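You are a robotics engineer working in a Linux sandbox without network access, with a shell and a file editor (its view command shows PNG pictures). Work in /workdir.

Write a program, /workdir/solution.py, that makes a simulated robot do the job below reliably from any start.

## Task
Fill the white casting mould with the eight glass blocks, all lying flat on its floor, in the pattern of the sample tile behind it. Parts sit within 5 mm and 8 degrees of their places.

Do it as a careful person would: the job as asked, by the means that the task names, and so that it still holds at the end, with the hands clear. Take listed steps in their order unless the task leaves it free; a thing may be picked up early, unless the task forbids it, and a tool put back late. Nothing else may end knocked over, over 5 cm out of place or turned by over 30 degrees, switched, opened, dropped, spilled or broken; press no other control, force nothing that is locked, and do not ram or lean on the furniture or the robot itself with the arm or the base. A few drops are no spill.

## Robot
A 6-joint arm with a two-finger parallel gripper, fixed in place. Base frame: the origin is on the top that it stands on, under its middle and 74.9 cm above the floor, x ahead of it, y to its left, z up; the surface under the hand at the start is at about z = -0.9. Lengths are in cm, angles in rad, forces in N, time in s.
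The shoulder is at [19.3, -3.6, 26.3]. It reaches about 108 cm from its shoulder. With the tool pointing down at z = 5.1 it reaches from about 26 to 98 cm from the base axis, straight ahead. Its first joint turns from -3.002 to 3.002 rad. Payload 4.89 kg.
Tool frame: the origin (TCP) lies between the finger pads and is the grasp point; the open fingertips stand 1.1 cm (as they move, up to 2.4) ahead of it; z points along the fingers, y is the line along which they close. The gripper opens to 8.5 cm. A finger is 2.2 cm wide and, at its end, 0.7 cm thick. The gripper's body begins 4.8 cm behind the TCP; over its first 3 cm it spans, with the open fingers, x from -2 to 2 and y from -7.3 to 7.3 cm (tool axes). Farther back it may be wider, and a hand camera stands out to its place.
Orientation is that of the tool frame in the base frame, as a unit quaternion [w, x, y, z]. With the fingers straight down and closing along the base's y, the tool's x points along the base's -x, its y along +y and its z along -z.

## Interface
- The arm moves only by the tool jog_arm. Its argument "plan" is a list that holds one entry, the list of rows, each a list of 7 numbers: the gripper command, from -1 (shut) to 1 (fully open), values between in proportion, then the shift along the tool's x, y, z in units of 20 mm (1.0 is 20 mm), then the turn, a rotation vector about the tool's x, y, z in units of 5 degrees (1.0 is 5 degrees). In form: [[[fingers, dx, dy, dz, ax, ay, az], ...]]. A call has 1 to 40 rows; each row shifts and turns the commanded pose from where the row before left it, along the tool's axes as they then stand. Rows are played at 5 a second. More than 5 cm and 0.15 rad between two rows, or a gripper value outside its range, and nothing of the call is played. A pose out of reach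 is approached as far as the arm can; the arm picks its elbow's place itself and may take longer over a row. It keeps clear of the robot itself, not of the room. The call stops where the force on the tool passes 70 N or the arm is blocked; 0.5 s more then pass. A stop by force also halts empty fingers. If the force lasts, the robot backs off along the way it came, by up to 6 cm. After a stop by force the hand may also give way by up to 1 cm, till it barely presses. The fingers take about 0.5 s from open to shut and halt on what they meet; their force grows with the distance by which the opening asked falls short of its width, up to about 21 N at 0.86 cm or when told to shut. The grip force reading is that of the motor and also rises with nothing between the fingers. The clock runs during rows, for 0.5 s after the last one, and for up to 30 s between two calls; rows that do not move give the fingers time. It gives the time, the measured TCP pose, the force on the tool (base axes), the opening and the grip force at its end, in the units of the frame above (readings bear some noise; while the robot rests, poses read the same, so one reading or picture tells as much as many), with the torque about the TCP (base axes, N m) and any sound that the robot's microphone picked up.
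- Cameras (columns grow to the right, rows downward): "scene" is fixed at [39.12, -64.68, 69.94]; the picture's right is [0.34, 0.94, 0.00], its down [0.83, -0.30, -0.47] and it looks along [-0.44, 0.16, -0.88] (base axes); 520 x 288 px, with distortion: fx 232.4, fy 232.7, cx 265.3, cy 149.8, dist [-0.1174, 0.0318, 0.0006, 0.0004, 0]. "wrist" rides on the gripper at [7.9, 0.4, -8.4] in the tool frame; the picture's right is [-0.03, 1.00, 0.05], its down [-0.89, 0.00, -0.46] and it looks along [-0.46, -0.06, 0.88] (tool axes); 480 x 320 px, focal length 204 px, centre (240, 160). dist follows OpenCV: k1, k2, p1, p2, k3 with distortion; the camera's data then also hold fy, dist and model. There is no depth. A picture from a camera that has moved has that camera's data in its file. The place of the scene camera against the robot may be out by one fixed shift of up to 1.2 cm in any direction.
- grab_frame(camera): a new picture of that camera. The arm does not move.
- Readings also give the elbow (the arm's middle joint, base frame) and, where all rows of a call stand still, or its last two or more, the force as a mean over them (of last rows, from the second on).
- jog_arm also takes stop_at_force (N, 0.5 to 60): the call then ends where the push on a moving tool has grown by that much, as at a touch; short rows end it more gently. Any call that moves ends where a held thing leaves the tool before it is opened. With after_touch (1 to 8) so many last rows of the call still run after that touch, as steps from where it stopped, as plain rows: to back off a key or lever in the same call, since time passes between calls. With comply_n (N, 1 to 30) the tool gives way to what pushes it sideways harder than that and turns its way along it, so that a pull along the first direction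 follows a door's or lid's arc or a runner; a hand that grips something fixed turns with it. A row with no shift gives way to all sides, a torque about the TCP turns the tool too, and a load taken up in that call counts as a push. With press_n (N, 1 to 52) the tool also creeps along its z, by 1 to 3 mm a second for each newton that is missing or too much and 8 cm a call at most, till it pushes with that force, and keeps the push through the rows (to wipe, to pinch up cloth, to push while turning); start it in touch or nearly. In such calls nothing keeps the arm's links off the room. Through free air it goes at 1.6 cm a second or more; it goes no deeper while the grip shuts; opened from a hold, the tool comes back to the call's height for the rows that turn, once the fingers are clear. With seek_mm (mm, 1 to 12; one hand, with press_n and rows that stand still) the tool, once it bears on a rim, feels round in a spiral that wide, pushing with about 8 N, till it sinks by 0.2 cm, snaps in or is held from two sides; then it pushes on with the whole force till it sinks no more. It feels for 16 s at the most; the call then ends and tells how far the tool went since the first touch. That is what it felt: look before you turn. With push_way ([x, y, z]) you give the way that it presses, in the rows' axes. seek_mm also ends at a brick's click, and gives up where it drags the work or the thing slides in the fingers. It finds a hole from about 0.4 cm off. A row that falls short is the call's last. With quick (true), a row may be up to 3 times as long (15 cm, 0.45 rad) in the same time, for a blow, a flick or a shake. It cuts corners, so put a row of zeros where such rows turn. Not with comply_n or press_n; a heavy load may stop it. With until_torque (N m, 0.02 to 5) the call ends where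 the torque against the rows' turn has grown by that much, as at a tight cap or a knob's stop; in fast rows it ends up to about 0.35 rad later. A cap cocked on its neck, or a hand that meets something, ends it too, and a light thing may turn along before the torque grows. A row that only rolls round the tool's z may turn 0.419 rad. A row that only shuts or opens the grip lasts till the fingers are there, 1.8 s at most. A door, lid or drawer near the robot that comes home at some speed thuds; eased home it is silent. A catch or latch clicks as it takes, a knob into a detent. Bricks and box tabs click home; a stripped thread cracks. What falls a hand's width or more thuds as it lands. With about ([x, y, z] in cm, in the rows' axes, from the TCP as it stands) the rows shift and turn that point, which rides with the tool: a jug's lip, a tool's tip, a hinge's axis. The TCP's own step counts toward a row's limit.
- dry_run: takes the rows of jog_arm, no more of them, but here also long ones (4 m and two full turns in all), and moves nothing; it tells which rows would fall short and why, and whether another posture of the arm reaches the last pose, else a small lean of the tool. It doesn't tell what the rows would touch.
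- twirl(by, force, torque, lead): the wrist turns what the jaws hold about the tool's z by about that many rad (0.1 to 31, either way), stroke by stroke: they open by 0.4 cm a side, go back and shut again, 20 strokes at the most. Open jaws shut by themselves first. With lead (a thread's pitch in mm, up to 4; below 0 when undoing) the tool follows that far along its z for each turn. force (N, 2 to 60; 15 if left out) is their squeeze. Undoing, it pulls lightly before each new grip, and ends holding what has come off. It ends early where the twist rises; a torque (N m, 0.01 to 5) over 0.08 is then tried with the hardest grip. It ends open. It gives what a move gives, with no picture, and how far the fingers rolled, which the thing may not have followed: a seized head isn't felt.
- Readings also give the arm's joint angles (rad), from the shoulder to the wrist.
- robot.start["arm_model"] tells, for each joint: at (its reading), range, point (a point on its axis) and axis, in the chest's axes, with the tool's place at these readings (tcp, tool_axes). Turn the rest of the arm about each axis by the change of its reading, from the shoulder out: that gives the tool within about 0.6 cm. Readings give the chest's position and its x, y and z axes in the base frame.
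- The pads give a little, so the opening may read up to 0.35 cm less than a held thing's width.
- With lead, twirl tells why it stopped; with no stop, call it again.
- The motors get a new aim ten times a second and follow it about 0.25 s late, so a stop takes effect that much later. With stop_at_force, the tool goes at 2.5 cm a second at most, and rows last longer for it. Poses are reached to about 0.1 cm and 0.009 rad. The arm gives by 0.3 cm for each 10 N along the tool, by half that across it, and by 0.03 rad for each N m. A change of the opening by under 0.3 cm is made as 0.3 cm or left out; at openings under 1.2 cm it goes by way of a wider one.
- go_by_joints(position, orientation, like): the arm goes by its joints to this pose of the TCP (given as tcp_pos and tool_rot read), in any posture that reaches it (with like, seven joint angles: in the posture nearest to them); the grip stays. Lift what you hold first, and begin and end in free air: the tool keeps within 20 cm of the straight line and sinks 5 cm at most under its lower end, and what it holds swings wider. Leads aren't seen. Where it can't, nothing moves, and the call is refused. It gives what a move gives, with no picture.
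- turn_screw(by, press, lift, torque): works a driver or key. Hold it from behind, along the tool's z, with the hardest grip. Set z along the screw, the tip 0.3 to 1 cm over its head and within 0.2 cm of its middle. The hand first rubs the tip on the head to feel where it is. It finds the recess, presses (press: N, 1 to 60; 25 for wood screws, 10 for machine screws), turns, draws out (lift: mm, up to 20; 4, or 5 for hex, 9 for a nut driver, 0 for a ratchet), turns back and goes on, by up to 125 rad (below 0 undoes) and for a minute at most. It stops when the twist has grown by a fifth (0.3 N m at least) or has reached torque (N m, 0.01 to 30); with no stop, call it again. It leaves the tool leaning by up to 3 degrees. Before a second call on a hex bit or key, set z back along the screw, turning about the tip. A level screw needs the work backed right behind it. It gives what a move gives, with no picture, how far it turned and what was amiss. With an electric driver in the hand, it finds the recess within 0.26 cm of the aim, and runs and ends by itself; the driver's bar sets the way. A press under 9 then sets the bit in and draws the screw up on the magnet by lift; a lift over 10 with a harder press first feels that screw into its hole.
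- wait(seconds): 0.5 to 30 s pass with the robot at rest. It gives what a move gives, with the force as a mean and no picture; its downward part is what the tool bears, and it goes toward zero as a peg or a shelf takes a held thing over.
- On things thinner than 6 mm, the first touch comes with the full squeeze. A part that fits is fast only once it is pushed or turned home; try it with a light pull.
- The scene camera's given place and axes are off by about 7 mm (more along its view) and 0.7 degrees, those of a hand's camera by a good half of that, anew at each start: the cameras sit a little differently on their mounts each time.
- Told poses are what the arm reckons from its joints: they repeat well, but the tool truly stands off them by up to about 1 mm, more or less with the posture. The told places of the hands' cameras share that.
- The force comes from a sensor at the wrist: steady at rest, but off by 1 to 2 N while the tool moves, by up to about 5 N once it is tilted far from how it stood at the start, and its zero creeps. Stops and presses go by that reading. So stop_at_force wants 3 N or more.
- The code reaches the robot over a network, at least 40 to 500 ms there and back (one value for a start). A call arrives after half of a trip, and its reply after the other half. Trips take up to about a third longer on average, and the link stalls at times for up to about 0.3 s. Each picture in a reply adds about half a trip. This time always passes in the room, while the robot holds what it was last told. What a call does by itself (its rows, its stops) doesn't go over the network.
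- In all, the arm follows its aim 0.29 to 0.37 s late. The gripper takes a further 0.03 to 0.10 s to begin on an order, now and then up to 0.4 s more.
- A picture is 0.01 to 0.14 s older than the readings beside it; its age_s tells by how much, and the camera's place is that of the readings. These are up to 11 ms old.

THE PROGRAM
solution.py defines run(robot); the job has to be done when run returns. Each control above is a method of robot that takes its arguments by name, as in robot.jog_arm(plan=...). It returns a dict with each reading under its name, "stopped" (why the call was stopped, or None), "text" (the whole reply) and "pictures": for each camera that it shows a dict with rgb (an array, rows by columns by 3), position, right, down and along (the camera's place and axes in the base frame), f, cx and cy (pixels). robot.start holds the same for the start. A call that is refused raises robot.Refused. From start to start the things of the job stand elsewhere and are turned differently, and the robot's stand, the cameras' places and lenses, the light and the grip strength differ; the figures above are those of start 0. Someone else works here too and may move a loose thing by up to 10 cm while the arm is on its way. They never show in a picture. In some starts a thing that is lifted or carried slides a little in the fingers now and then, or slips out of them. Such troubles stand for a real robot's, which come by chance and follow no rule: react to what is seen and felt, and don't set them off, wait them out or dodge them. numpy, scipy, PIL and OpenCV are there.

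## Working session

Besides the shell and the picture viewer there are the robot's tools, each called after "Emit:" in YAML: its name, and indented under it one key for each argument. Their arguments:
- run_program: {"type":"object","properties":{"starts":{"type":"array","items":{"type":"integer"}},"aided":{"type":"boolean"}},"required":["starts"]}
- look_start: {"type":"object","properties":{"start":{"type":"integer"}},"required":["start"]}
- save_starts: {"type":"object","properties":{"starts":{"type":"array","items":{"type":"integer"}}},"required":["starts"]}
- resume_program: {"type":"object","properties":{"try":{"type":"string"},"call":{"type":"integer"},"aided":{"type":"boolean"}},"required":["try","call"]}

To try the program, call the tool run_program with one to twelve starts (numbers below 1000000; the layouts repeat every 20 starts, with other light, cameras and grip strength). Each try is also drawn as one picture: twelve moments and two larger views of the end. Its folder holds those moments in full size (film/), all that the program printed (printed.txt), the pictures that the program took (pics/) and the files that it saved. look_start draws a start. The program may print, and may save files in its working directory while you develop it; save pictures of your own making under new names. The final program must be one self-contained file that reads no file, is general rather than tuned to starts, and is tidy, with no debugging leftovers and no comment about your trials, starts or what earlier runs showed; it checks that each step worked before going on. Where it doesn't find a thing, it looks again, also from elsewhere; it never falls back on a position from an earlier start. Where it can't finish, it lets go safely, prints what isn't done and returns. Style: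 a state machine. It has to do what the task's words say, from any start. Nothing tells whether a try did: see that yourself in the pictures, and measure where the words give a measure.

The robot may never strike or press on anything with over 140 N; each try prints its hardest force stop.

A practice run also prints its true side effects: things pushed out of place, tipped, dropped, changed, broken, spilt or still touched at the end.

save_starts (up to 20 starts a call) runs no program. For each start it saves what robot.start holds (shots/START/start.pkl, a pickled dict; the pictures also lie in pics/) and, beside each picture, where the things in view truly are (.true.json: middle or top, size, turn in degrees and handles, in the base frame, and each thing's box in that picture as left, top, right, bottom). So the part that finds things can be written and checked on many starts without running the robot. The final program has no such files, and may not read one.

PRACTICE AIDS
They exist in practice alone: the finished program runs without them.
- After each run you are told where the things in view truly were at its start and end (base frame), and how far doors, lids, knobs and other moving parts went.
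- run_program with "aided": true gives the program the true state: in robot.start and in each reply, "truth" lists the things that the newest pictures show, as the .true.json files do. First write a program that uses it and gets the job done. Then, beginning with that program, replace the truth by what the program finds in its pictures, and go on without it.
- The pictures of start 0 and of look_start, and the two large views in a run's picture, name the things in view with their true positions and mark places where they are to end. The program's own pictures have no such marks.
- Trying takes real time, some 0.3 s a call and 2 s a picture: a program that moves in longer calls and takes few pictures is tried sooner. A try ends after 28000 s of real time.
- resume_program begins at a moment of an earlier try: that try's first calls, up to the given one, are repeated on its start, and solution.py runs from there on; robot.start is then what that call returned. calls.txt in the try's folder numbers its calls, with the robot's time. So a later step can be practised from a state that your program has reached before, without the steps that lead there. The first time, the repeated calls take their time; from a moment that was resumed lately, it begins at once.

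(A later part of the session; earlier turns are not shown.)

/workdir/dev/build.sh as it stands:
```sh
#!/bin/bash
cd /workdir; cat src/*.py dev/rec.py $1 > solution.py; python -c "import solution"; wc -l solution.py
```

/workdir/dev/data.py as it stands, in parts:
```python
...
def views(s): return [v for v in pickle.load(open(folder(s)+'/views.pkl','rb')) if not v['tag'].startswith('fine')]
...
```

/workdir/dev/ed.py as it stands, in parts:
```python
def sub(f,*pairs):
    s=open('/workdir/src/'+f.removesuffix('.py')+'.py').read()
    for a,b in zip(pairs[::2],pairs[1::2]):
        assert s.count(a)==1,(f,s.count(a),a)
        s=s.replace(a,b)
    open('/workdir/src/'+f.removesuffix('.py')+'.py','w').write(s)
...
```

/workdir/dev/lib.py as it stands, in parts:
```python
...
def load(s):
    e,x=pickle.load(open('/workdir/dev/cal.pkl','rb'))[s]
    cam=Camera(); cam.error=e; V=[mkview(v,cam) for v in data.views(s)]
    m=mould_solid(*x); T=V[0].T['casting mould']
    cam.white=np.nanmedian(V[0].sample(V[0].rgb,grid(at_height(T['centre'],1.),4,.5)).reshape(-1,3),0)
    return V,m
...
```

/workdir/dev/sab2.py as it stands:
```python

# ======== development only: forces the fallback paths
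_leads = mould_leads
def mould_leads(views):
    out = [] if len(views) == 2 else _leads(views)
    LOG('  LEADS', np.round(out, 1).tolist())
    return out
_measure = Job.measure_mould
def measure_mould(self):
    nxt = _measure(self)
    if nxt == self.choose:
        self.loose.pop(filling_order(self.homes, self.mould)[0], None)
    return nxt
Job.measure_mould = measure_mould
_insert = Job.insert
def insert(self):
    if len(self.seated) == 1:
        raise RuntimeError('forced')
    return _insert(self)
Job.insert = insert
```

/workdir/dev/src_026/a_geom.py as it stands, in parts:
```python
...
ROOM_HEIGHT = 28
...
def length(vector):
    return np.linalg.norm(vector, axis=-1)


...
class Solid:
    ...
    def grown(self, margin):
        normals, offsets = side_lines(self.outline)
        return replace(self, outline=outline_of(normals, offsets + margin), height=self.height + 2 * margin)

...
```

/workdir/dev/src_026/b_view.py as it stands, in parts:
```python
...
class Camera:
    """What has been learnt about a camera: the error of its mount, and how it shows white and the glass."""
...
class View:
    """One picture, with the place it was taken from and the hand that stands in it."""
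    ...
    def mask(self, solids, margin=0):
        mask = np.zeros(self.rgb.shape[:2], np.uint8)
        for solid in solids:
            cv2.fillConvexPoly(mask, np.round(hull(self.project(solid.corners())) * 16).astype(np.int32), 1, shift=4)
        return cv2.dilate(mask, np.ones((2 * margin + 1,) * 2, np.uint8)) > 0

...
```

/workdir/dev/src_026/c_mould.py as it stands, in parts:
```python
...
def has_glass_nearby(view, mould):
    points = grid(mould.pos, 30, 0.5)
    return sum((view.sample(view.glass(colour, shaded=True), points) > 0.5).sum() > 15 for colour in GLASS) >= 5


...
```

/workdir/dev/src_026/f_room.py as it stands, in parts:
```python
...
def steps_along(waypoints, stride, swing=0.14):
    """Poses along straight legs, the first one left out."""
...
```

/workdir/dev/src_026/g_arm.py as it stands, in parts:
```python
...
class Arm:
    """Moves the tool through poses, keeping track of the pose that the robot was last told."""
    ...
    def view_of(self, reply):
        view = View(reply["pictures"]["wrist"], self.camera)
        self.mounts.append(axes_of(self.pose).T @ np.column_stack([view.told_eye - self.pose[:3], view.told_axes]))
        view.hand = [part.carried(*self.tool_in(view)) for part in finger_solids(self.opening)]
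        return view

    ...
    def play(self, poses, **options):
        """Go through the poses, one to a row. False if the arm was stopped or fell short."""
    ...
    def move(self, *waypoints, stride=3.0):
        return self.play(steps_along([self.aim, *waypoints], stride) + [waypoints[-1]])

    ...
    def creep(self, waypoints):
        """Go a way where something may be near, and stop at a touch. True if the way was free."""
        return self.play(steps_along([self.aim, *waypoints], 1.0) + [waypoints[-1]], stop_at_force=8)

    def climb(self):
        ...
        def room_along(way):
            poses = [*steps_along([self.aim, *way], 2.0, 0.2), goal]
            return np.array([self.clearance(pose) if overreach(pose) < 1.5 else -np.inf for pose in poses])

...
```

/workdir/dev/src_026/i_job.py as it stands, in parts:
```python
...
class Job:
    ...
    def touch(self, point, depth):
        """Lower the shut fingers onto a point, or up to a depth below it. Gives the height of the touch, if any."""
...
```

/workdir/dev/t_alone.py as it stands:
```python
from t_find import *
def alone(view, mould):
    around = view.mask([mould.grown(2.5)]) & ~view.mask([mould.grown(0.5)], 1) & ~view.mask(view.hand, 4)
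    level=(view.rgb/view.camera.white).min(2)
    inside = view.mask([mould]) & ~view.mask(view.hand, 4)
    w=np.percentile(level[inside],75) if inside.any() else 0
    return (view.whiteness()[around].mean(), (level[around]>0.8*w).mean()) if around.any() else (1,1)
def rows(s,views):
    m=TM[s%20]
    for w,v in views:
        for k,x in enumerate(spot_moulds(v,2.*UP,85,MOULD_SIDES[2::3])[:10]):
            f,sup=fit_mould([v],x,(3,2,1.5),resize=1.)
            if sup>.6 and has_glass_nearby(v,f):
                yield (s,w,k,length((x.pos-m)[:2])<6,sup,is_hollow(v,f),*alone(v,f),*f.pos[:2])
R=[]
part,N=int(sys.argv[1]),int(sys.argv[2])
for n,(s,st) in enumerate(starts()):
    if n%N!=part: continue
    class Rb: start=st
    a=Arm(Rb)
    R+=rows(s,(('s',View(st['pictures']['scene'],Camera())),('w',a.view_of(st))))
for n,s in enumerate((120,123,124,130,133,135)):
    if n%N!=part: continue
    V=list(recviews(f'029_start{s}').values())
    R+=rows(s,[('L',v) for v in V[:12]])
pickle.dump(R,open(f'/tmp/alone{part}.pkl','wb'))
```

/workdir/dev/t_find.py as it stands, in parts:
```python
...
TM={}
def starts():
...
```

```bash
cd /workdir && (timeout 560 python dev/t_alone.py 0 2 & timeout 560 python dev/t_alone.py 1 2; wait); python - <<'EOF'
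import pickle,numpy as np
R=sum((pickle.load(open(f'/tmp/alone{i}.pkl','rb')) for i in (0,1)),[])
for w in 'swL':
    for t in (True,False):
        A=np.array([r[6:8] for r in R if r[1]==w and r[3]==t])
        if len(A): print(w,t,len(A),np.round(np.percentile(A,[0,10,50,90,97,100],axis=0).T,2).tolist())
print('false, low:')
for r in sorted(R):
    if not r[3] and r[7]<.3: print(r[0],r[1],r[2],'sup %.2f hollow %d %.2f %.2f at %d %d'%r[4:])
print('true, high:')
for r in sorted(R):
    if r[3] and r[7]>.12: print(r[0],r[1],r[2],'sup %.2f hollow %d %.2f %.2f at %d %d'%r[4:])
EOF
```

```text
s True 77 [[0.0, 0.0, 0.09, 0.38, 0.54, 0.62], [0.0, 0.0, 0.0, 0.0, 0.0, 0.01]]
s False 102 [[0.0, 0.0, 0.23, 0.47, 0.55, 0.59], [0.0, 0.0, 0.2, 0.39, 0.44, 0.47]]
w True 62 [[0.0, 0.0, 0.04, 0.36, 0.41, 0.63], [0.0, 0.0, 0.0, 0.0, 0.0, 0.01]]
w False 36 [[0.0, 0.0, 0.18, 0.41, 0.54, 0.67], [0.0, 0.01, 0.17, 0.44, 0.49, 0.59]]
L True 53 [[0.0, 0.0, 0.06, 0.29, 0.57, 0.72], [0.0, 0.0, 0.0, 0.0, 0.0, 0.02]]
L False 57 [[0.0, 0.01, 0.33, 0.52, 0.55, 0.61], [0.0, 0.02, 0.31, 0.48, 0.55, 0.76]]
false, low:
1 s 5 sup 0.61 hollow 1 0.00 0.00 at 25 15
2 s 1 sup 1.00 hollow 0 0.27 0.01 at 8 24
5 s 3 sup 0.79 hollow 1 0.07 0.06 at 60 2
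5 w 3 sup 0.91 hollow 1 0.23 0.14 at 55 2
5 w 4 sup 0.87 hollow 0 0.20 0.12 at 36 12
6 s 1 sup 0.89 hollow 1 0.19 0.17 at 32 18
6 s 2 sup 0.69 hollow 1 0.20 0.16 at 59 20
6 s 4 sup 0.70 hollow 1 0.31 0.25 at 62 31
7 s 1 sup 0.88 hollow 1 0.27 0.25 at 28 18
7 s 7 sup 0.85 hollow 1 0.27 0.21 at 56 3
8 s 1 sup 0.67 hollow 1 0.17 0.13 at 24 25
8 s 7 sup 0.74 hollow 0 0.00 0.00 at 62 -40
9 s 5 sup 0.66 hollow 0 0.28 0.25 at 52 14
12 s 1 sup 0.69 hollow 1 0.00 0.23 at 85 5
14 s 2 sup 0.65 hollow 0 0.02 0.06 at 17 24
14 s 8 sup 0.65 hollow 1 0.29 0.27 at 36 35
15 s 1 sup 0.84 hollow 1 0.36 0.22 at 31 10
16 s 1 sup 0.94 hollow 1 0.00 0.00 at 23 26
17 w 2 sup 0.75 hollow 1 0.00 0.08 at 48 -52
18 s 2 sup 0.70 hollow 0 0.23 0.22 at 19 23
40 w 1 sup 0.83 hollow 0 0.12 0.06 at 35 17
40 w 2 sup 0.79 hollow 1 0.18 0.16 at 56 4
41 s 1 sup 0.92 hollow 0 0.12 0.00 at 22 20
41 s 3 sup 0.64 hollow 0 0.17 0.12 at 47 12
41 w 1 sup 0.84 hollow 1 0.00 0.00 at 67 -43
43 s 1 sup 0.80 hollow 1 0.01 0.00 at 4 34
43 s 2 sup 0.67 hollow 0 0.30 0.24 at 26 47
43 s 7 sup 0.86 hollow 1 0.00 0.00 at 78 3
46 s 0 sup 0.87 hollow 0 0.21 0.17 at 24 16
47 s 2 sup 1.00 hollow 0 0.14 0.00 at 35 14
47 s 3 sup 0.79 hollow 1 0.16 0.11 at 53 6
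48 s 1 sup 0.62 hollow 0 0.28 0.13 at 51 14
48 s 4 sup 0.76 hollow 0 0.00 0.01 at 60 -41
48 s 6 sup 0.62 hollow 0 0.51 0.24 at 50 22
48 w 2 sup 0.84 hollow 0 0.29 0.13 at 28 25
50 s 1 sup 0.76 hollow 1 0.05 0.02 at 17 27
52 s 1 sup 0.78 hollow 1 0.22 0.14 at 27 44
52 s 6 sup 0.74 hollow 1 0.00 0.16 at 83 5
53 w 0 sup 0.84 hollow 0 0.22 0.15 at 33 6
53 w 2 sup 0.75 hollow 0 0.22 0.21 at 56 -6
54 s 8 sup 0.86 hollow 1 0.57 0.15 at 88 -86
57 s 1 sup 0.75 hollow 0 0.23 0.19 at 28 19
57 s 3 sup 0.82 hollow 1 0.36 0.28 at 65 17
57 s 8 sup 0.75 hollow 1 0.18 0.12 at 54 2
58 w 2 sup 0.67 hollow 0 0.00 0.26 at 65 -44
59 w 2 sup 0.65 hollow 1 0.00 0.00 at 41 -66
59 w 6 sup 0.88 hollow 1 0.15 0.12 at 55 -6
62 s 3 sup 0.75 hollow 0 0.21 0.17 at 42 31
63 s 4 sup 0.98 hollow 0 0.19 0.10 at 31 44
63 s 5 sup 0.76 hollow 1 0.00 0.09 at 80 4
64 s 1 sup 0.96 hollow 0 0.11 0.06 at 25 16
64 w 1 sup 0.76 hollow 0 0.01 0.02 at 58 -57
65 s 4 sup 0.76 hollow 0 0.14 0.12 at 58 2
65 w 1 sup 0.64 hollow 1 0.00 0.01 at 49 -54
66 w 2 sup 0.64 hollow 0 0.32 0.17 at 55 0
67 s 1 sup 0.71 hollow 1 0.24 0.00 at 62 -17
67 s 2 sup 0.90 hollow 1 0.26 0.23 at 28 16
67 s 9 sup 0.78 hollow 1 0.21 0.16 at 56 2
68 s 1 sup 0.85 hollow 1 0.29 0.27 at 25 26
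69 s 1 sup 0.64 hollow 0 0.34 0.22 at 27 21
69 s 3 sup 0.61 hollow 0 0.34 0.29 at 47 35
69 s 4 sup 0.72 hollow 1 0.30 0.26 at 48 23
69 s 5 sup 0.72 hollow 0 0.29 0.27 at 50 12
69 s 7 sup 0.70 hollow 0 0.00 0.23 at 57 -54
70 s 1 sup 0.84 hollow 1 0.00 0.00 at 18 28
70 s 4 sup 0.74 hollow 1 0.20 0.17 at 45 28
73 s 1 sup 0.84 hollow 0 0.11 0.10 at 31 14
74 s 4 sup 0.64 hollow 1 0.38 0.10 at 13 -32
74 s 5 sup 0.68 hollow 1 0.51 0.28 at 87 -85
76 s 4 sup 0.65 hollow 0 0.23 0.10 at 0 -44
77 s 1 sup 0.70 hollow 0 0.17 0.16 at 27 17
77 s 2 sup 0.62 hollow 0 0.36 0.30 at 53 9
77 s 3 sup 0.74 hollow 0 0.39 0.27 at 54 20
78 s 6 sup 1.00 hollow 0 0.00 0.00 at 64 -43
79 s 1 sup 0.72 hollow 0 0.27 0.26 at 40 16
85 s 5 sup 0.64 hollow 0 0.26 0.20 at 57 2
85 w 2 sup 0.68 hollow 0 0.27 0.18 at 54 1
85 w 3 sup 0.64 hollow 1 0.21 0.21 at 40 -48
104 s 0 sup 0.82 hollow 0 0.26 0.15 at 26 19
106 s 2 sup 0.76 hollow 1 0.26 0.26 at 60 31
106 s 3 sup 0.83 hollow 0 0.14 0.24 at 30 17
106 s 4 sup 0.62 hollow 1 0.22 0.22 at 53 2
106 s 5 sup 0.65 hollow 0 0.13 0.25 at 24 17
110 s 2 sup 0.63 hollow 1 0.20 0.15 at 46 28
110 s 4 sup 1.00 hollow 0 0.01 0.00 at 19 28
120 L 1 sup 0.75 hollow 0 0.02 0.01 at 68 -34
120 L 2 sup 0.66 hollow 0 0.29 0.27 at 59 9
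120 L 3 sup 0.69 hollow 0 0.39 0.30 at 61 21
120 L 4 sup 0.65 hollow 0 0.38 0.29 at 75 45
120 L 5 sup 0.67 hollow 0 0.28 0.24 at 60 21
120 L 7 sup 1.00 hollow 0 0.06 0.00 at 38 28
123 L 1 sup 0.61 hollow 0 0.16 0.15 at 71 -7
123 L 1 sup 0.70 hollow 1 0.01 0.01 at 79 4
123 L 2 sup 0.82 hollow 1 0.01 0.00 at 79 3
123 L 2 sup 0.88 hollow 0 0.01 0.05 at 79 4
123 L 3 sup 0.64 hollow 0 0.30 0.27 at 75 -6
130 L 1 sup 0.74 hollow 0 0.03 0.02 at 84 8
130 L 1 sup 0.94 hollow 0 0.06 0.05 at 20 28
130 L 1 sup 1.00 hollow 1 0.14 0.02 at 19 -50
130 L 4 sup 0.61 hollow 0 0.30 0.21 at 46 28
133 L 0 sup 0.67 hollow 0 0.22 0.21 at 34 15
133 L 3 sup 0.75 hollow 1 0.22 0.21 at 56 8
133 L 4 sup 0.67 hollow 0 0.23 0.28 at 57 9
133 L 4 sup 0.77 hollow 1 0.22 0.20 at 56 8
133 L 5 sup 0.62 hollow 1 0.21 0.20 at 52 -4
135 L 0 sup 0.73 hollow 0 0.22 0.21 at 32 15
135 L 1 sup 0.64 hollow 0 0.20 0.12 at 53 11
135 L 2 sup 0.69 hollow 0 0.22 0.16 at 53 12
135 L 2 sup 0.73 hollow 0 0.23 0.17 at 53 12
135 L 3 sup 0.64 hollow 1 0.20 0.14 at 53 -3
135 L 4 sup 0.70 hollow 1 0.00 0.00 at 45 -65
200 s 1 sup 0.74 hollow 1 0.46 0.03 at 34 17
201 s 3 sup 0.73 hollow 0 0.00 0.23 at 67 -43
202 s 1 sup 0.64 hollow 0 0.26 0.28 at 80 10
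203 s 1 sup 0.73 hollow 1 0.01 0.00 at 10 34
203 s 9 sup 0.79 hollow 1 0.00 0.00 at 78 4
206 s 2 sup 0.95 hollow 1 0.02 0.01 at 58 2
206 s 4 sup 0.70 hollow 0 0.14 0.07 at 34 12
207 s 1 sup 0.88 hollow 1 0.31 0.23 at 29 16
207 s 4 sup 0.63 hollow 1 0.36 0.27 at 58 11
207 w 0 sup 0.94 hollow 0 0.25 0.00 at 35 15
208 s 1 sup 0.98 hollow 1 0.21 0.09 at 27 27
208 w 1 sup 0.69 hollow 0 0.00 0.01 at 62 -40
209 s 1 sup 0.72 hollow 0 0.11 0.08 at 25 22
209 s 7 sup 0.62 hollow 0 0.17 0.15 at 51 6
209 w 1 sup 0.77 hollow 0 0.22 0.23 at 81 -35
209 w 2 sup 0.64 hollow 0 0.05 0.07 at 60 -53
209 w 3 sup 0.74 hollow 1 0.24 0.23 at 50 -52
209 w 5 sup 0.81 hollow 0 0.18 0.18 at 82 -28
210 s 1 sup 0.86 hollow 1 0.01 0.00 at 14 35
210 s 4 sup 0.73 hollow 1 0.31 0.24 at 42 39
211 s 0 sup 0.77 hollow 0 0.26 0.07 at 23 10
211 w 0 sup 0.91 hollow 1 0.16 0.13 at 29 11
211 w 4 sup 0.75 hollow 1 0.23 0.20 at 50 23
211 w 6 sup 0.65 hollow 0 0.05 0.06 at 70 -49
true, high:
```

```bash
cd /workdir && cp /tmp/final_027.py solution.py && cat dev/ed.py && grep -n "def is_hollow" -A18 src/c_mould.py && grep -n "def travel" -A20 src/g_arm.py && grep -n "def look_about" -A36 src/i_job.py; diff -rq src dev/src_026
```

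```text
def sub(f,*pairs):
    s=open('/workdir/src/'+f.removesuffix('.py')+'.py').read()
    for a,b in zip(pairs[::2],pairs[1::2]):
        assert s.count(a)==1,(f,s.count(a),a)
        s=s.replace(a,b)
    open('/workdir/src/'+f.removesuffix('.py')+'.py','w').write(s)
def cut(f,a,b,new):
    s=open('/workdir/src/'+f.removesuffix('.py')+'.py').read(); i=s.index(a); j=s.index(b,i) if b else len(s); open('/workdir/src/'+f.removesuffix('.py')+'.py','w').write(s[:i]+new+s[j:])
49:def is_hollow(view, mould):
50-    """Whether the rim has an inner edge, which tells the mould from a plain slab."""
51-    _, in_sight, shown = find_edges(view, mould_corners(mould_numbers(mould))[RING + 4], 2, ())
52-    return shown.sum() > max(24, 0.7 * in_sight.sum())
53-
54-
55-def mould_leads(views):
56-    """The places round the robot where the views seem to show the mould, the likeliest first."""
57-    leads = []
58-    for view in views:
59-        for rank, spot in enumerate(spot_moulds(view, 2.0 * UP, 85, MOULD_SIDES[2::3])[:10]):
60-            mould, support = fit_mould([view], spot, (3, 2, 1.5), resize=1.0)
61-            if support > 0.6 and has_glass_nearby(view, mould):
62-                leads.append((mould.pos, support + 0.3 * is_hollow(view, mould) - 0.02 * rank))
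63-    return [place for place, _ in sorted(leads, key=lambda lead: -lead[1])]
64-
65-
66-def calibrate(views, mould, rim_known):
67-    """Fit the mould and the error of the camera's mount together, to views from many sides."""
171:    def travel(self, goal, floor):
172-        """Go to a pose by the best way that is in reach and clear of the room's things; by feel where it is tight."""
173-        least = max(min(MARGIN, self.clearance(self.aim), self.clearance(goal)), -9) - MARGIN
174-
175-        def room_along(way):
176-            poses = [*steps_along([self.aim, *way], 2.0, 0.2), goal]
177-            return np.array([self.clearance(pose) if overreach(pose) < 1.5 else -np.inf for pose in poses])
178-
179-        def tightness(way):
180-            room = room_along(way)
181-            return 2 * (np.maximum(MARGIN - room, 0) ** 2).sum() if room.min() > least else np.inf
182-
183-        for way in islice(cheapest_first(self.routes(goal, floor), tightness), 8 * in_reach(goal)):
184-            if self.passable(way):
185-                return self.move(*way) if room_along(way).min() > 0.3 else self.creep(way)
186-        return False
180:    def look_about(self):
181-        """Look for the mould: in the first pictures, and then from one place after another round the robot."""
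182-        arm, tries = self.arm, self.tries(self.look_about)
183-        if tries > len(LOOKOUTS) + 1:
184-            return self.withdraw
185-        if tries == 1:
186-            views = [View(self.robot.start["pictures"]["scene"], Camera()), arm.view_of(self.robot.start)]
187-            arm.climb()
188-        else:
189-            heading = LOOKOUTS[tries - 2]
190-            arm.travel(pointing(at_height(46 * toward(heading), CRUISE), heading), ROOM_HEIGHT)
191-            views = [arm.look()]
192-        self.leads = mould_leads(views)[:3]
193-        return self.find_mould
194-
195-    def find_mould(self):
196-        """See from above whether the mould is at the next place where it seemed to be."""
197-        if not self.leads:
198-            return self.look_about
199-        arm, place = self.arm, self.leads.pop(0)
200-        for heading in (arm.aim[3], bearing(place)):
201-            if not arm.travel(pointing(at_height(place, CRUISE) + 2 * toward(heading), heading), ROOM_HEIGHT):
202-                continue
203-            view = arm.look()
204-            for rough in spot_moulds(view, at_height(place, 2.0), 14, MOULD_SIDES)[:2]:
205-                mould, support = fit_mould([view], rough, (4, 2.5, 2), resize=1.0)
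206-                if support > 0.8 and is_hollow(view, mould):
207-                    self.mould = mould
208-                    arm.camera.white = np.nanmedian(view.sample(view.rgb, grid(mould.pos, 4, 0.5)), (0, 1))
209-                    return self.survey
210-        return self.find_mould
211-
212-    def survey(self):
213-        """Look at the table from all round, and fit the mould and the camera's mount to these views."""
214-        self.overviews = [self.arm.look(), *self.look_round(at_height(self.mould.pos, CRUISE), [16] * 8)]
215-        if len(self.overviews) >= 4:
216-            mould, support = calibrate(self.overviews, self.mould, rim_known=False)
```

```bash
cd /workdir/dev && cat > e_tmp.py <<'EOF'
from ed import *
sub('c_mould','''def mould_leads(views):''','''def stands_alone(view, mould):
    """Whether all round it is darker, which tells the mould from a part of some larger white thing."""
    level, free = view.rgb.min(2), ~view.mask(view.hand, 4)
    inside = level[free & view.mask([mould])]
    around = level[free & view.mask([mould.grown(2.5)]) & ~view.mask([mould.grown(0.5)], 1)]
    return inside.size > 0 and around.size > 0 and np.percentile(around, 95) < 0.8 * np.percentile(inside, 75)


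def mould_leads(views):''',
'if support > 0.6 and has_glass_nearby(view, mould):','if support > 0.6 and stands_alone(view, mould) and has_glass_nearby(view, mould):')
sub('g_arm','''        """Go a way where something may be near, and stop at a touch. True if the way was free."""
        return self.play(steps_along([self.aim, *waypoints], 1.0) + [waypoints[-1]], stop_at_force=8)
''','''        """Go a way where something may be near, and draw back a little at a touch. True if the way was free."""
        poses = [self.aim, *steps_along([self.aim, *waypoints], 1.0), waypoints[-1]]
        if self.play(poses[1:], stop_at_force=8):
            return True
        reached = length(poses - self.aim).argmin()
        self.move(poses[max(reached - 2, 0)], stride=1.0)
        return False
''',
'''"""Go to a pose by the best way that is in reach and clear of the room's things; by feel where it is tight."""
''','''"""Go to a pose by the best way that is in reach and clear of things; by feel if it is tight or unmapped."""
        mapped = self.room is not None and goal[2] < ROOM_HEIGHT
''',
'self.move(*way) if room_along(way).min() > 0.3','self.move(*way) if mapped and room_along(way).min() > 0.3')
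EOF
python e_tmp.py && cd .. && cat > dev/t_leads.py <<'EOF'
from t_find import *
part=int(sys.argv[1]); n_ok=0
for n,(s,st) in enumerate(starts()):
    if n%2!=part: continue
    class Rb: start=st
    a=Arm(Rb); L=mould_leads([View(st['pictures']['scene'],Camera()),a.view_of(st)])
    ok=[bool(length((l-TM[s%20])[:2])<6) for l in L]
    if not ok or not ok[0]: print(s,ok,np.round(L))
    else: n_ok+=1
print('first lead right',n_ok)
EOF
(timeout 560 python dev/t_leads.py 0 & timeout 560 python dev/t_leads.py 1; wait)
python - <<'EOF'
s=open('/workdir/dev/sab2.py').read()
s=s.replace("out = [] if len(views) == 2 else _leads(views)","out = ([np.array([75.3, 45.4, 0.6])] if length(views[1].told_eye[:2] - [4.3, -46]) < 2 else []) if len(views) == 2 else _leads(views)")
open('/workdir/dev/sab2.py','w').write(s)
EOF
dev/build.sh dev/sab2.py
```

```text
first lead right 39
first lead right 38
1948 solution.py
```

Emit:
run_program:
  starts: [120,133,135,130]
  aided: true

```text
start 120: the program ran to its end; ended at 368 s after 179 calls; force stops 0; side effects: none; picture: runs/030_start120/film.png
truly, at the start (base frame, cm): casting mould middle [20.6, -54.4, 0.2], turned -108.0 degrees; blue glass block middle [30.0, -23.1, 0.1], turned -31.0 degrees; teal glass block middle [25.5, -77.1, 0.1], turned 52.0 degrees; green glass block middle [9.8, -39.5, 0.1], turned -99.0 degrees; orange glass block middle [15.1, -76.1, 0.1], turned -120.0 degrees; yellow glass block middle [25.7, -40.5, 0.1], turned -39.0 degrees; purple glass block middle [7.1, -62.9, 0.1], turned -153.0 degrees; red glass block middle [19.1, -67.2, 0.1], turned -82.0 degrees; black glass block middle [43.8, -38.0, 0.1], turned 18.0 degrees; powder stock jar middle [-10.1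, -70.0, 4.9], turned -75.0 degrees; sample board middle [45.9, -53.0, 7.0], turned -119.0 degrees
truly, at the end (base frame, cm): casting mould middle [26.3, -55.2, 0.2], turned -108.0 degrees; blue glass block middle [30.0, -23.1, 0.1], turned -31.0 degrees; teal glass block middle [22.9, -53.9, 1.4], turned -108.0 degrees; green glass block middle [9.8, -39.5, 0.1], turned -99.0 degrees; orange glass block middle [15.1, -76.1, 0.1], turned -120.0 degrees; yellow glass block middle [25.7, -40.5, 0.1], turned -39.0 degrees; purple glass block middle [7.1, -62.9, 0.1], turned -153.0 degrees; red glass block middle [29.9, -56.4, 1.4], turned -108.0 degrees; black glass block middle [43.8, -38.0, 0.1], turned 18.0 degrees; sample board middle [45.9, -53.0, 7.0], turned -119.0 degrees; powder stock jar middle [-10.1, -70.0, 4.9], turned -75.0 degrees; powder stock jar middle [9.4, -92.7, 4.9], turned -43.0 degrees
Can't go on with insert: RuntimeError('forced')
Not done; not in place: orange, yellow, green, teal, blue, purple, black

start 133: the program ran to its end; ended at 298 s after 139 calls; force stops 0; side effects: none; picture: runs/030_start133/film.png
truly, at the start (base frame, cm): casting mould middle [15.6, -63.7, 1.1], turned -121.0 degrees; blue glass block middle [22.4, -30.0, 1.0], turned 44.0 degrees; teal glass block middle [32.2, -78.8, 1.0], turned 41.0 degrees; green glass block middle [5.8, -51.2, 1.0], turned -143.0 degrees; orange glass block middle [1.7, -92.8, 1.0], turned -140.0 degrees; yellow glass block middle [20.0, -44.1, 1.0], turned -50.0 degrees; purple glass block middle [1.2, -62.9, 1.0], turned -169.0 degrees; red glass block middle [9.7, -83.5, 1.0], turned -116.0 degrees; black glass block middle [28.2, -44.1, 1.0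], turned 149.0 degrees; pen pot middle [52.1, -43.0, 5.1], turned 57.0 degrees; blue glass puck middle [31.9, -15.8, 0.9], turned -98.0 degrees; clay pot middle [22.2, -19.0, 2.5], turned -103.0 degrees; support bar middle [26.2, -8.5, 0.7], turned -12.0 degrees; sample board middle [35.9, -63.6, 8.1], turned -87.0 degrees; support bar middle [27.4, -2.7, 0.7], turned -12.0 degrees
truly, at the end (base frame, cm): casting mould middle [15.6, -63.8, 1.1], turned -121.0 degrees; teal glass block middle [12.4, -61.8, 2.3], turned -120.0 degrees; green glass block middle [5.8, -51.2, 1.0], turned -143.0 degrees; orange glass block middle [1.7, -92.8, 1.0], turned -140.0 degrees; purple glass block middle [1.2, -62.9, 1.0], turned -169.0 degrees; red glass block middle [19.2, -65.8, 2.3], turned -121.0 degrees; sample board middle [35.9, -63.6, 8.1], turned -87.0 degrees; small spray bottle middle [-13.8, -59.1, 10.5], turned -46.0 degrees; small spray bottle trigger middle [-15.8, -57.1, 16.9], turned to -0.0 degrees (shut 0.0, open 20.0)
truly, parts that move: small spray bottle trigger turns from 0 (shut) to 20 (open) degrees: -0 at the start, -0 to -0 on the way, -0 at the end
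Can't go on with insert: RuntimeError('forced')
Not done; not in place: orange, yellow, green, teal, blue, purple, black

start 135: the program ran to its end; ended at 358 s after 143 calls; force stops 0; side effects: none; picture: runs/030_start135/film.png
truly, at the start (base frame, cm): casting mould middle [18.2, -64.7, 0.9], turned -68.0 degrees; blue glass block middle [23.2, -36.3, 0.8], turned -37.0 degrees; teal glass block middle [39.4, -83.1, 0.8], turned 53.0 degrees; green glass block middle [22.1, -45.8, 0.8], turned 5.0 degrees; orange glass block middle [16.1, -99.2, 0.8], turned -81.0 degrees; yellow glass block middle [28.9, -48.6, 0.8], turned -76.0 degrees; purple glass block middle [13.0, -80.4, 0.8], turned 147.0 degrees; red glass block middle [26.9, -83.2, 0.8], turned 88.0 degrees; black glass block middle [50.0, -51.5, 0.8], turned 163.0 degrees; sample board middle [42.4, -66.3, 7.9], turned -66.0 degrees; kitchen roll middle [-1.3, -86.8, 11.3], turned -35.0 degrees
truly, at the end (base frame, cm): casting mould middle [18.2, -64.7, 0.9], turned -68.0 degrees; blue glass block middle [23.2, -36.3, 0.8], turned -37.0 degrees; teal glass block middle [14.7, -65.9, 2.1], turned -67.0 degrees; green glass block middle [22.1, -45.8, 0.8], turned 5.0 degrees; orange glass block middle [16.1, -99.2, 0.8], turned -81.0 degrees; yellow glass block middle [28.9, -48.6, 0.8], turned -76.0 degrees; purple glass block middle [13.0, -80.4, 0.8], turned 147.0 degrees; red glass block middle [21.8, -63.2, 2.1], turned -67.0 degrees; black glass block middle [50.0, -51.5, 0.8], turned 163.0 degrees; kitchen roll middle [-1.3, -86.8, 11.3], turned -35.0 degrees; sample board middle [42.4, -66.3, 7.9], turned -66.0 degrees
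truly, parts that move: small spray bottle trigger turns from 0 (shut) to 20 (open) degrees: -0 at the start, -0 to -0 on the way, -0 at the end
Can't go on with insert: RuntimeError('forced')
Not done; not in place: orange, yellow, green, teal, blue, purple, black

start 130: the program ran to its end; ended at 307 s after 139 calls; force stops 0; side effects: none; picture: runs/030_start130/film.png
truly, at the start (base frame, cm): casting mould middle [62.2, -34.6, 0.2], turned -62.0 degrees; blue glass block middle [48.0, -21.4, 0.1], turned 17.0 degrees; teal glass block middle [83.5, -45.5, 0.1], turned -44.0 degrees; green glass block middle [38.9, -30.2, 0.1], turned -108.0 degrees; orange glass block middle [72.3, -59.5, 0.1], turned -110.0 degrees; yellow glass block middle [56.0, -19.0, 0.1], turned -22.0 degrees; purple glass block middle [51.2, -52.1, 0.1], turned -107.0 degrees; red glass block middle [69.3, -48.7, 0.1], turned -43.0 degrees; black glass block middle [72.4, -10.4, 0.1], turned 167.0 degrees; powder stock jar middle [40.9, -8.2, 4.9], turned 179.0 degrees; clay pot middle [34.0, 2.4, 1.7], turned -111.0 degrees; sample board middle [79.3, -20.1, 7.0], turned -66.0 degrees; pen pot middle [69.5, 4.4, 4.1], turned 104.0 degrees; blue glass puck middle [47.2, 11.7, 0.1], turned -85.0 degrees
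truly, at the end (base frame, cm): casting mould middle [62.2, -34.6, 0.2], turned -62.0 degrees; blue glass block middle [48.0, -21.4, 0.1], turned 17.0 degrees; teal glass block middle [59.0, -36.2, 1.4], turned -62.0 degrees; green glass block middle [38.9, -30.2, 0.1], turned -108.0 degrees; orange glass block middle [72.3, -59.5, 0.1], turned -110.0 degrees; yellow glass block middle [56.0, -19.0, 0.1], turned -22.0 degrees; purple glass block middle [51.2, -52.1, 0.1], turned -107.0 degrees; red glass block middle [65.7, -32.7, 1.4], turned -62.0 degrees; black glass block middle [72.4, -10.4, 0.1], turned 167.0 degrees; sample board middle [79.3, -20.1, 7.0], turned -66.0 degrees; powder stock jar middle [40.9, -8.2, 4.9], turned 179.0 degrees; pen pot middle [69.5, 4.4, 4.1], turned 104.0 degrees
Can't go on with insert: RuntimeError('forced')
Not done; not in place: orange, yellow, green, teal, blue, purple, black
```

```bash
cd /workdir && for s in 120 130 133 135; do echo == $s; grep -E "^[0-9]|LEADS|STOP|stop" runs/030_start$s/log.txt | cut -c1-130 | awk '/measure_mould/{exit} {print}' | tr '\n' ';'; echo; done; python - <<'EOF'
import pickle,numpy as np
for s in (120,130,133,135):
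    start,calls=pickle.load(open(f'/workdir/runs/030_start{s}/rec.pkl','rb'))
    for i,(n,k,o) in enumerate(calls):
        if n=='jog_arm' and (s==120 and i<16 or o.get('stopped') and o['tcp_pos'][2]>15):
            print(s,i,len(k['plan'][0]),{a:b for a,b in k.items() if a!='plan'},o['tcp_pos'],o['ft_force'],str(o.get('stopped'))[:70])
EOF
```

```text
== 120
0.00 look_about None   #0;  LEADS ((75.30 45.40 0.60));3.50 find_mould None   #2;  STOP stopped in row 27: the force on the tool changed by as much  (-0.40 -0.20 0.10);  STOP stopped in row 4: the force on the tool changed by as much a (-0.60 0.40 0.20);52.40 find_mould None   #10;52.40 look_about None   #10;  LEADS ();72.10 find_mould None   #14;72.10 look_about None   #14;  LEADS ((21.20 -53.60 0.90));87.00 find_mould None   #17;100.20 survey None   #20;149.20 read_sample None   #45;157.20 read_sample None   #48;162.20 take_stock None   #51;162.20 study_sample None   #51;
== 130
0.00 look_about None   #0;  LEADS ();4.30 find_mould None   #2;4.30 look_about None   #2;  LEADS ((61.50 -34.30 0.90));15.60 find_mould None   #5;35.60 survey None   #9;93.40 read_sample None   #34;102.00 read_sample None   #37;106.30 take_stock None   #40;106.30 study_sample None   #40;
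== 133
0.00 look_about None   #0;  LEADS ();2.70 find_mould None   #2;2.70 look_about None   #2;  LEADS ();16.90 find_mould None   #5;16.90 look_about None   #5;  LEADS ((16.00 -62.90 0.90));32.20 find_mould None   #8;51.20 survey None   #12;104.90 read_sample None   #37;113.40 take_stock None   #40;113.40 study_sample None   #40;
== 135
0.00 look_about None   #0;  LEADS ();3.50 find_mould None   #2;3.50 look_about None   #2;  LEADS ();32.00 find_mould None   #6;32.00 look_about None   #6;  LEADS ((17.90 -64.70 0.80));48.00 find_mould None   #9;68.20 survey None   #13;127.20 read_sample None   #38;135.90 read_sample None   #41;141.30 take_stock None   #44;141.30 study_sample None   #44;
120 1 8 {'stop_at_force': 8} [12.24, -46.25, 32.01] [0.0, -0.1, 0.1] None
120 3 40 {'stop_at_force': 8} [34.98, -14.25, 31.94] [-0.2, -0.3, 0.1] None
120 4 40 {'stop_at_force': 8} [57.81, 17.75, 31.98] [0.2, -0.4, 0.1] None
120 5 35 {'stop_at_force': 8} [72.4, 38.42, 32.04] [-0.4, -0.2, 0.1] stopped in row 27: the force on the tool changed by as much as was ask
120 6 4 {} [71.02, 36.48, 31.93] [0.1, 0.3, 0.1] None
120 8 13 {'stop_at_force': 8} [72.48, 38.99, 32.0] [-0.6, 0.4, 0.2] stopped in row 4: the force on the tool changed by as much as was aske
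120 9 3 {} [71.59, 37.27, 31.98] [-0.1, -0.1, 0.5] None
120 11 40 {'stop_at_force': 8} [49.38, 4.83, 32.17] [0.1, -0.4, 0.6] None
120 12 7 {'stop_at_force': 8} [46.01, 0.04, 32.19] [-0.4, 0.3, 0.3] None
120 15 33 {'stop_at_force': 8} [35.22, -29.64, 32.27] [0.1, 0.6, 0.5] None
```

```bash
cd /workdir && rm -rf dev/src_031 && cp -r src dev/src_031 && python dev/final.py && cp solution.py /tmp/final_031.py && diff /tmp/final_027.py solution.py; grep -n -i -E "LOG|truth|pickle|open\(|sabot|forced" solution.py; md5sum solution.py
```

```text
unused in mould_edges : x
unused in mould_edges : view
unused in outline_edges : x
unused in outline_edges : view
1870 lines
510a511,518
> def stands_alone(view, mould):
>     """Whether all round it is darker, which tells the mould from a part of some larger white thing."""
>     level, free = view.rgb.min(2), ~view.mask(view.hand, 4)
>     inside = level[free & view.mask([mould])]
>     around = level[free & view.mask([mould.grown(2.5)]) & ~view.mask([mould.grown(0.5)], 1)]
>     return inside.size > 0 and around.size > 0 and np.percentile(around, 95) < 0.8 * np.percentile(inside, 75)
> 
> 
517c525
<             if support > 0.6 and has_glass_nearby(view, mould):
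---
>             if support > 0.6 and stands_alone(view, mould) and has_glass_nearby(view, mould):
1098,1099c1106,1112
<         """Go a way where something may be near, and stop at a touch. True if the way was free."""
<         return self.play(steps_along([self.aim, *waypoints], 1.0) + [waypoints[-1]], stop_at_force=8)
---
>         """Go a way where something may be near, and draw back a little at a touch. True if the way was free."""
>         poses = [self.aim, *steps_along([self.aim, *waypoints], 1.0), waypoints[-1]]
>         if self.play(poses[1:], stop_at_force=8):
>             return True
>         reached = length(poses - self.aim).argmin()
>         self.move(poses[max(reached - 2, 0)], stride=1.0)
>         return False
1145c1158,1159
<         """Go to a pose by the best way that is in reach and clear of the room's things; by feel where it is tight."""
---
>         """Go to a pose by the best way that is in reach and clear of things; by feel if it is tight or unmapped."""
>         mapped = self.room is not None and goal[2] < ROOM_HEIGHT
1158c1172
<                 return self.move(*way) if room_along(way).min() > 0.3 else self.creep(way)
---
>                 return self.move(*way) if mapped and room_along(way).min() > 0.3 else self.creep(way)
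364:    return np.sign(misses) * scale * np.sqrt(np.log1p((misses / scale) ** 2))
931:    smooth = np.log(cv2.GaussianBlur(view.rgb, (0, 0), 1.0) + 12)
934:    leeway = max(0.08, 0.73 * np.std(tint - np.log(view.camera.white + 12)))
947:        shown = np.array([view.sample(np.log(cv2.blur(view.rgb, (3, 3)) + 12), ground) for view in views])
954:        heights = ndimage.grey_closing((~np.logical_or.accumulate(seen_through)).sum(0), 3).astype(float)
4753e2c27a0ef281f0711b613f410173  solution.py
```

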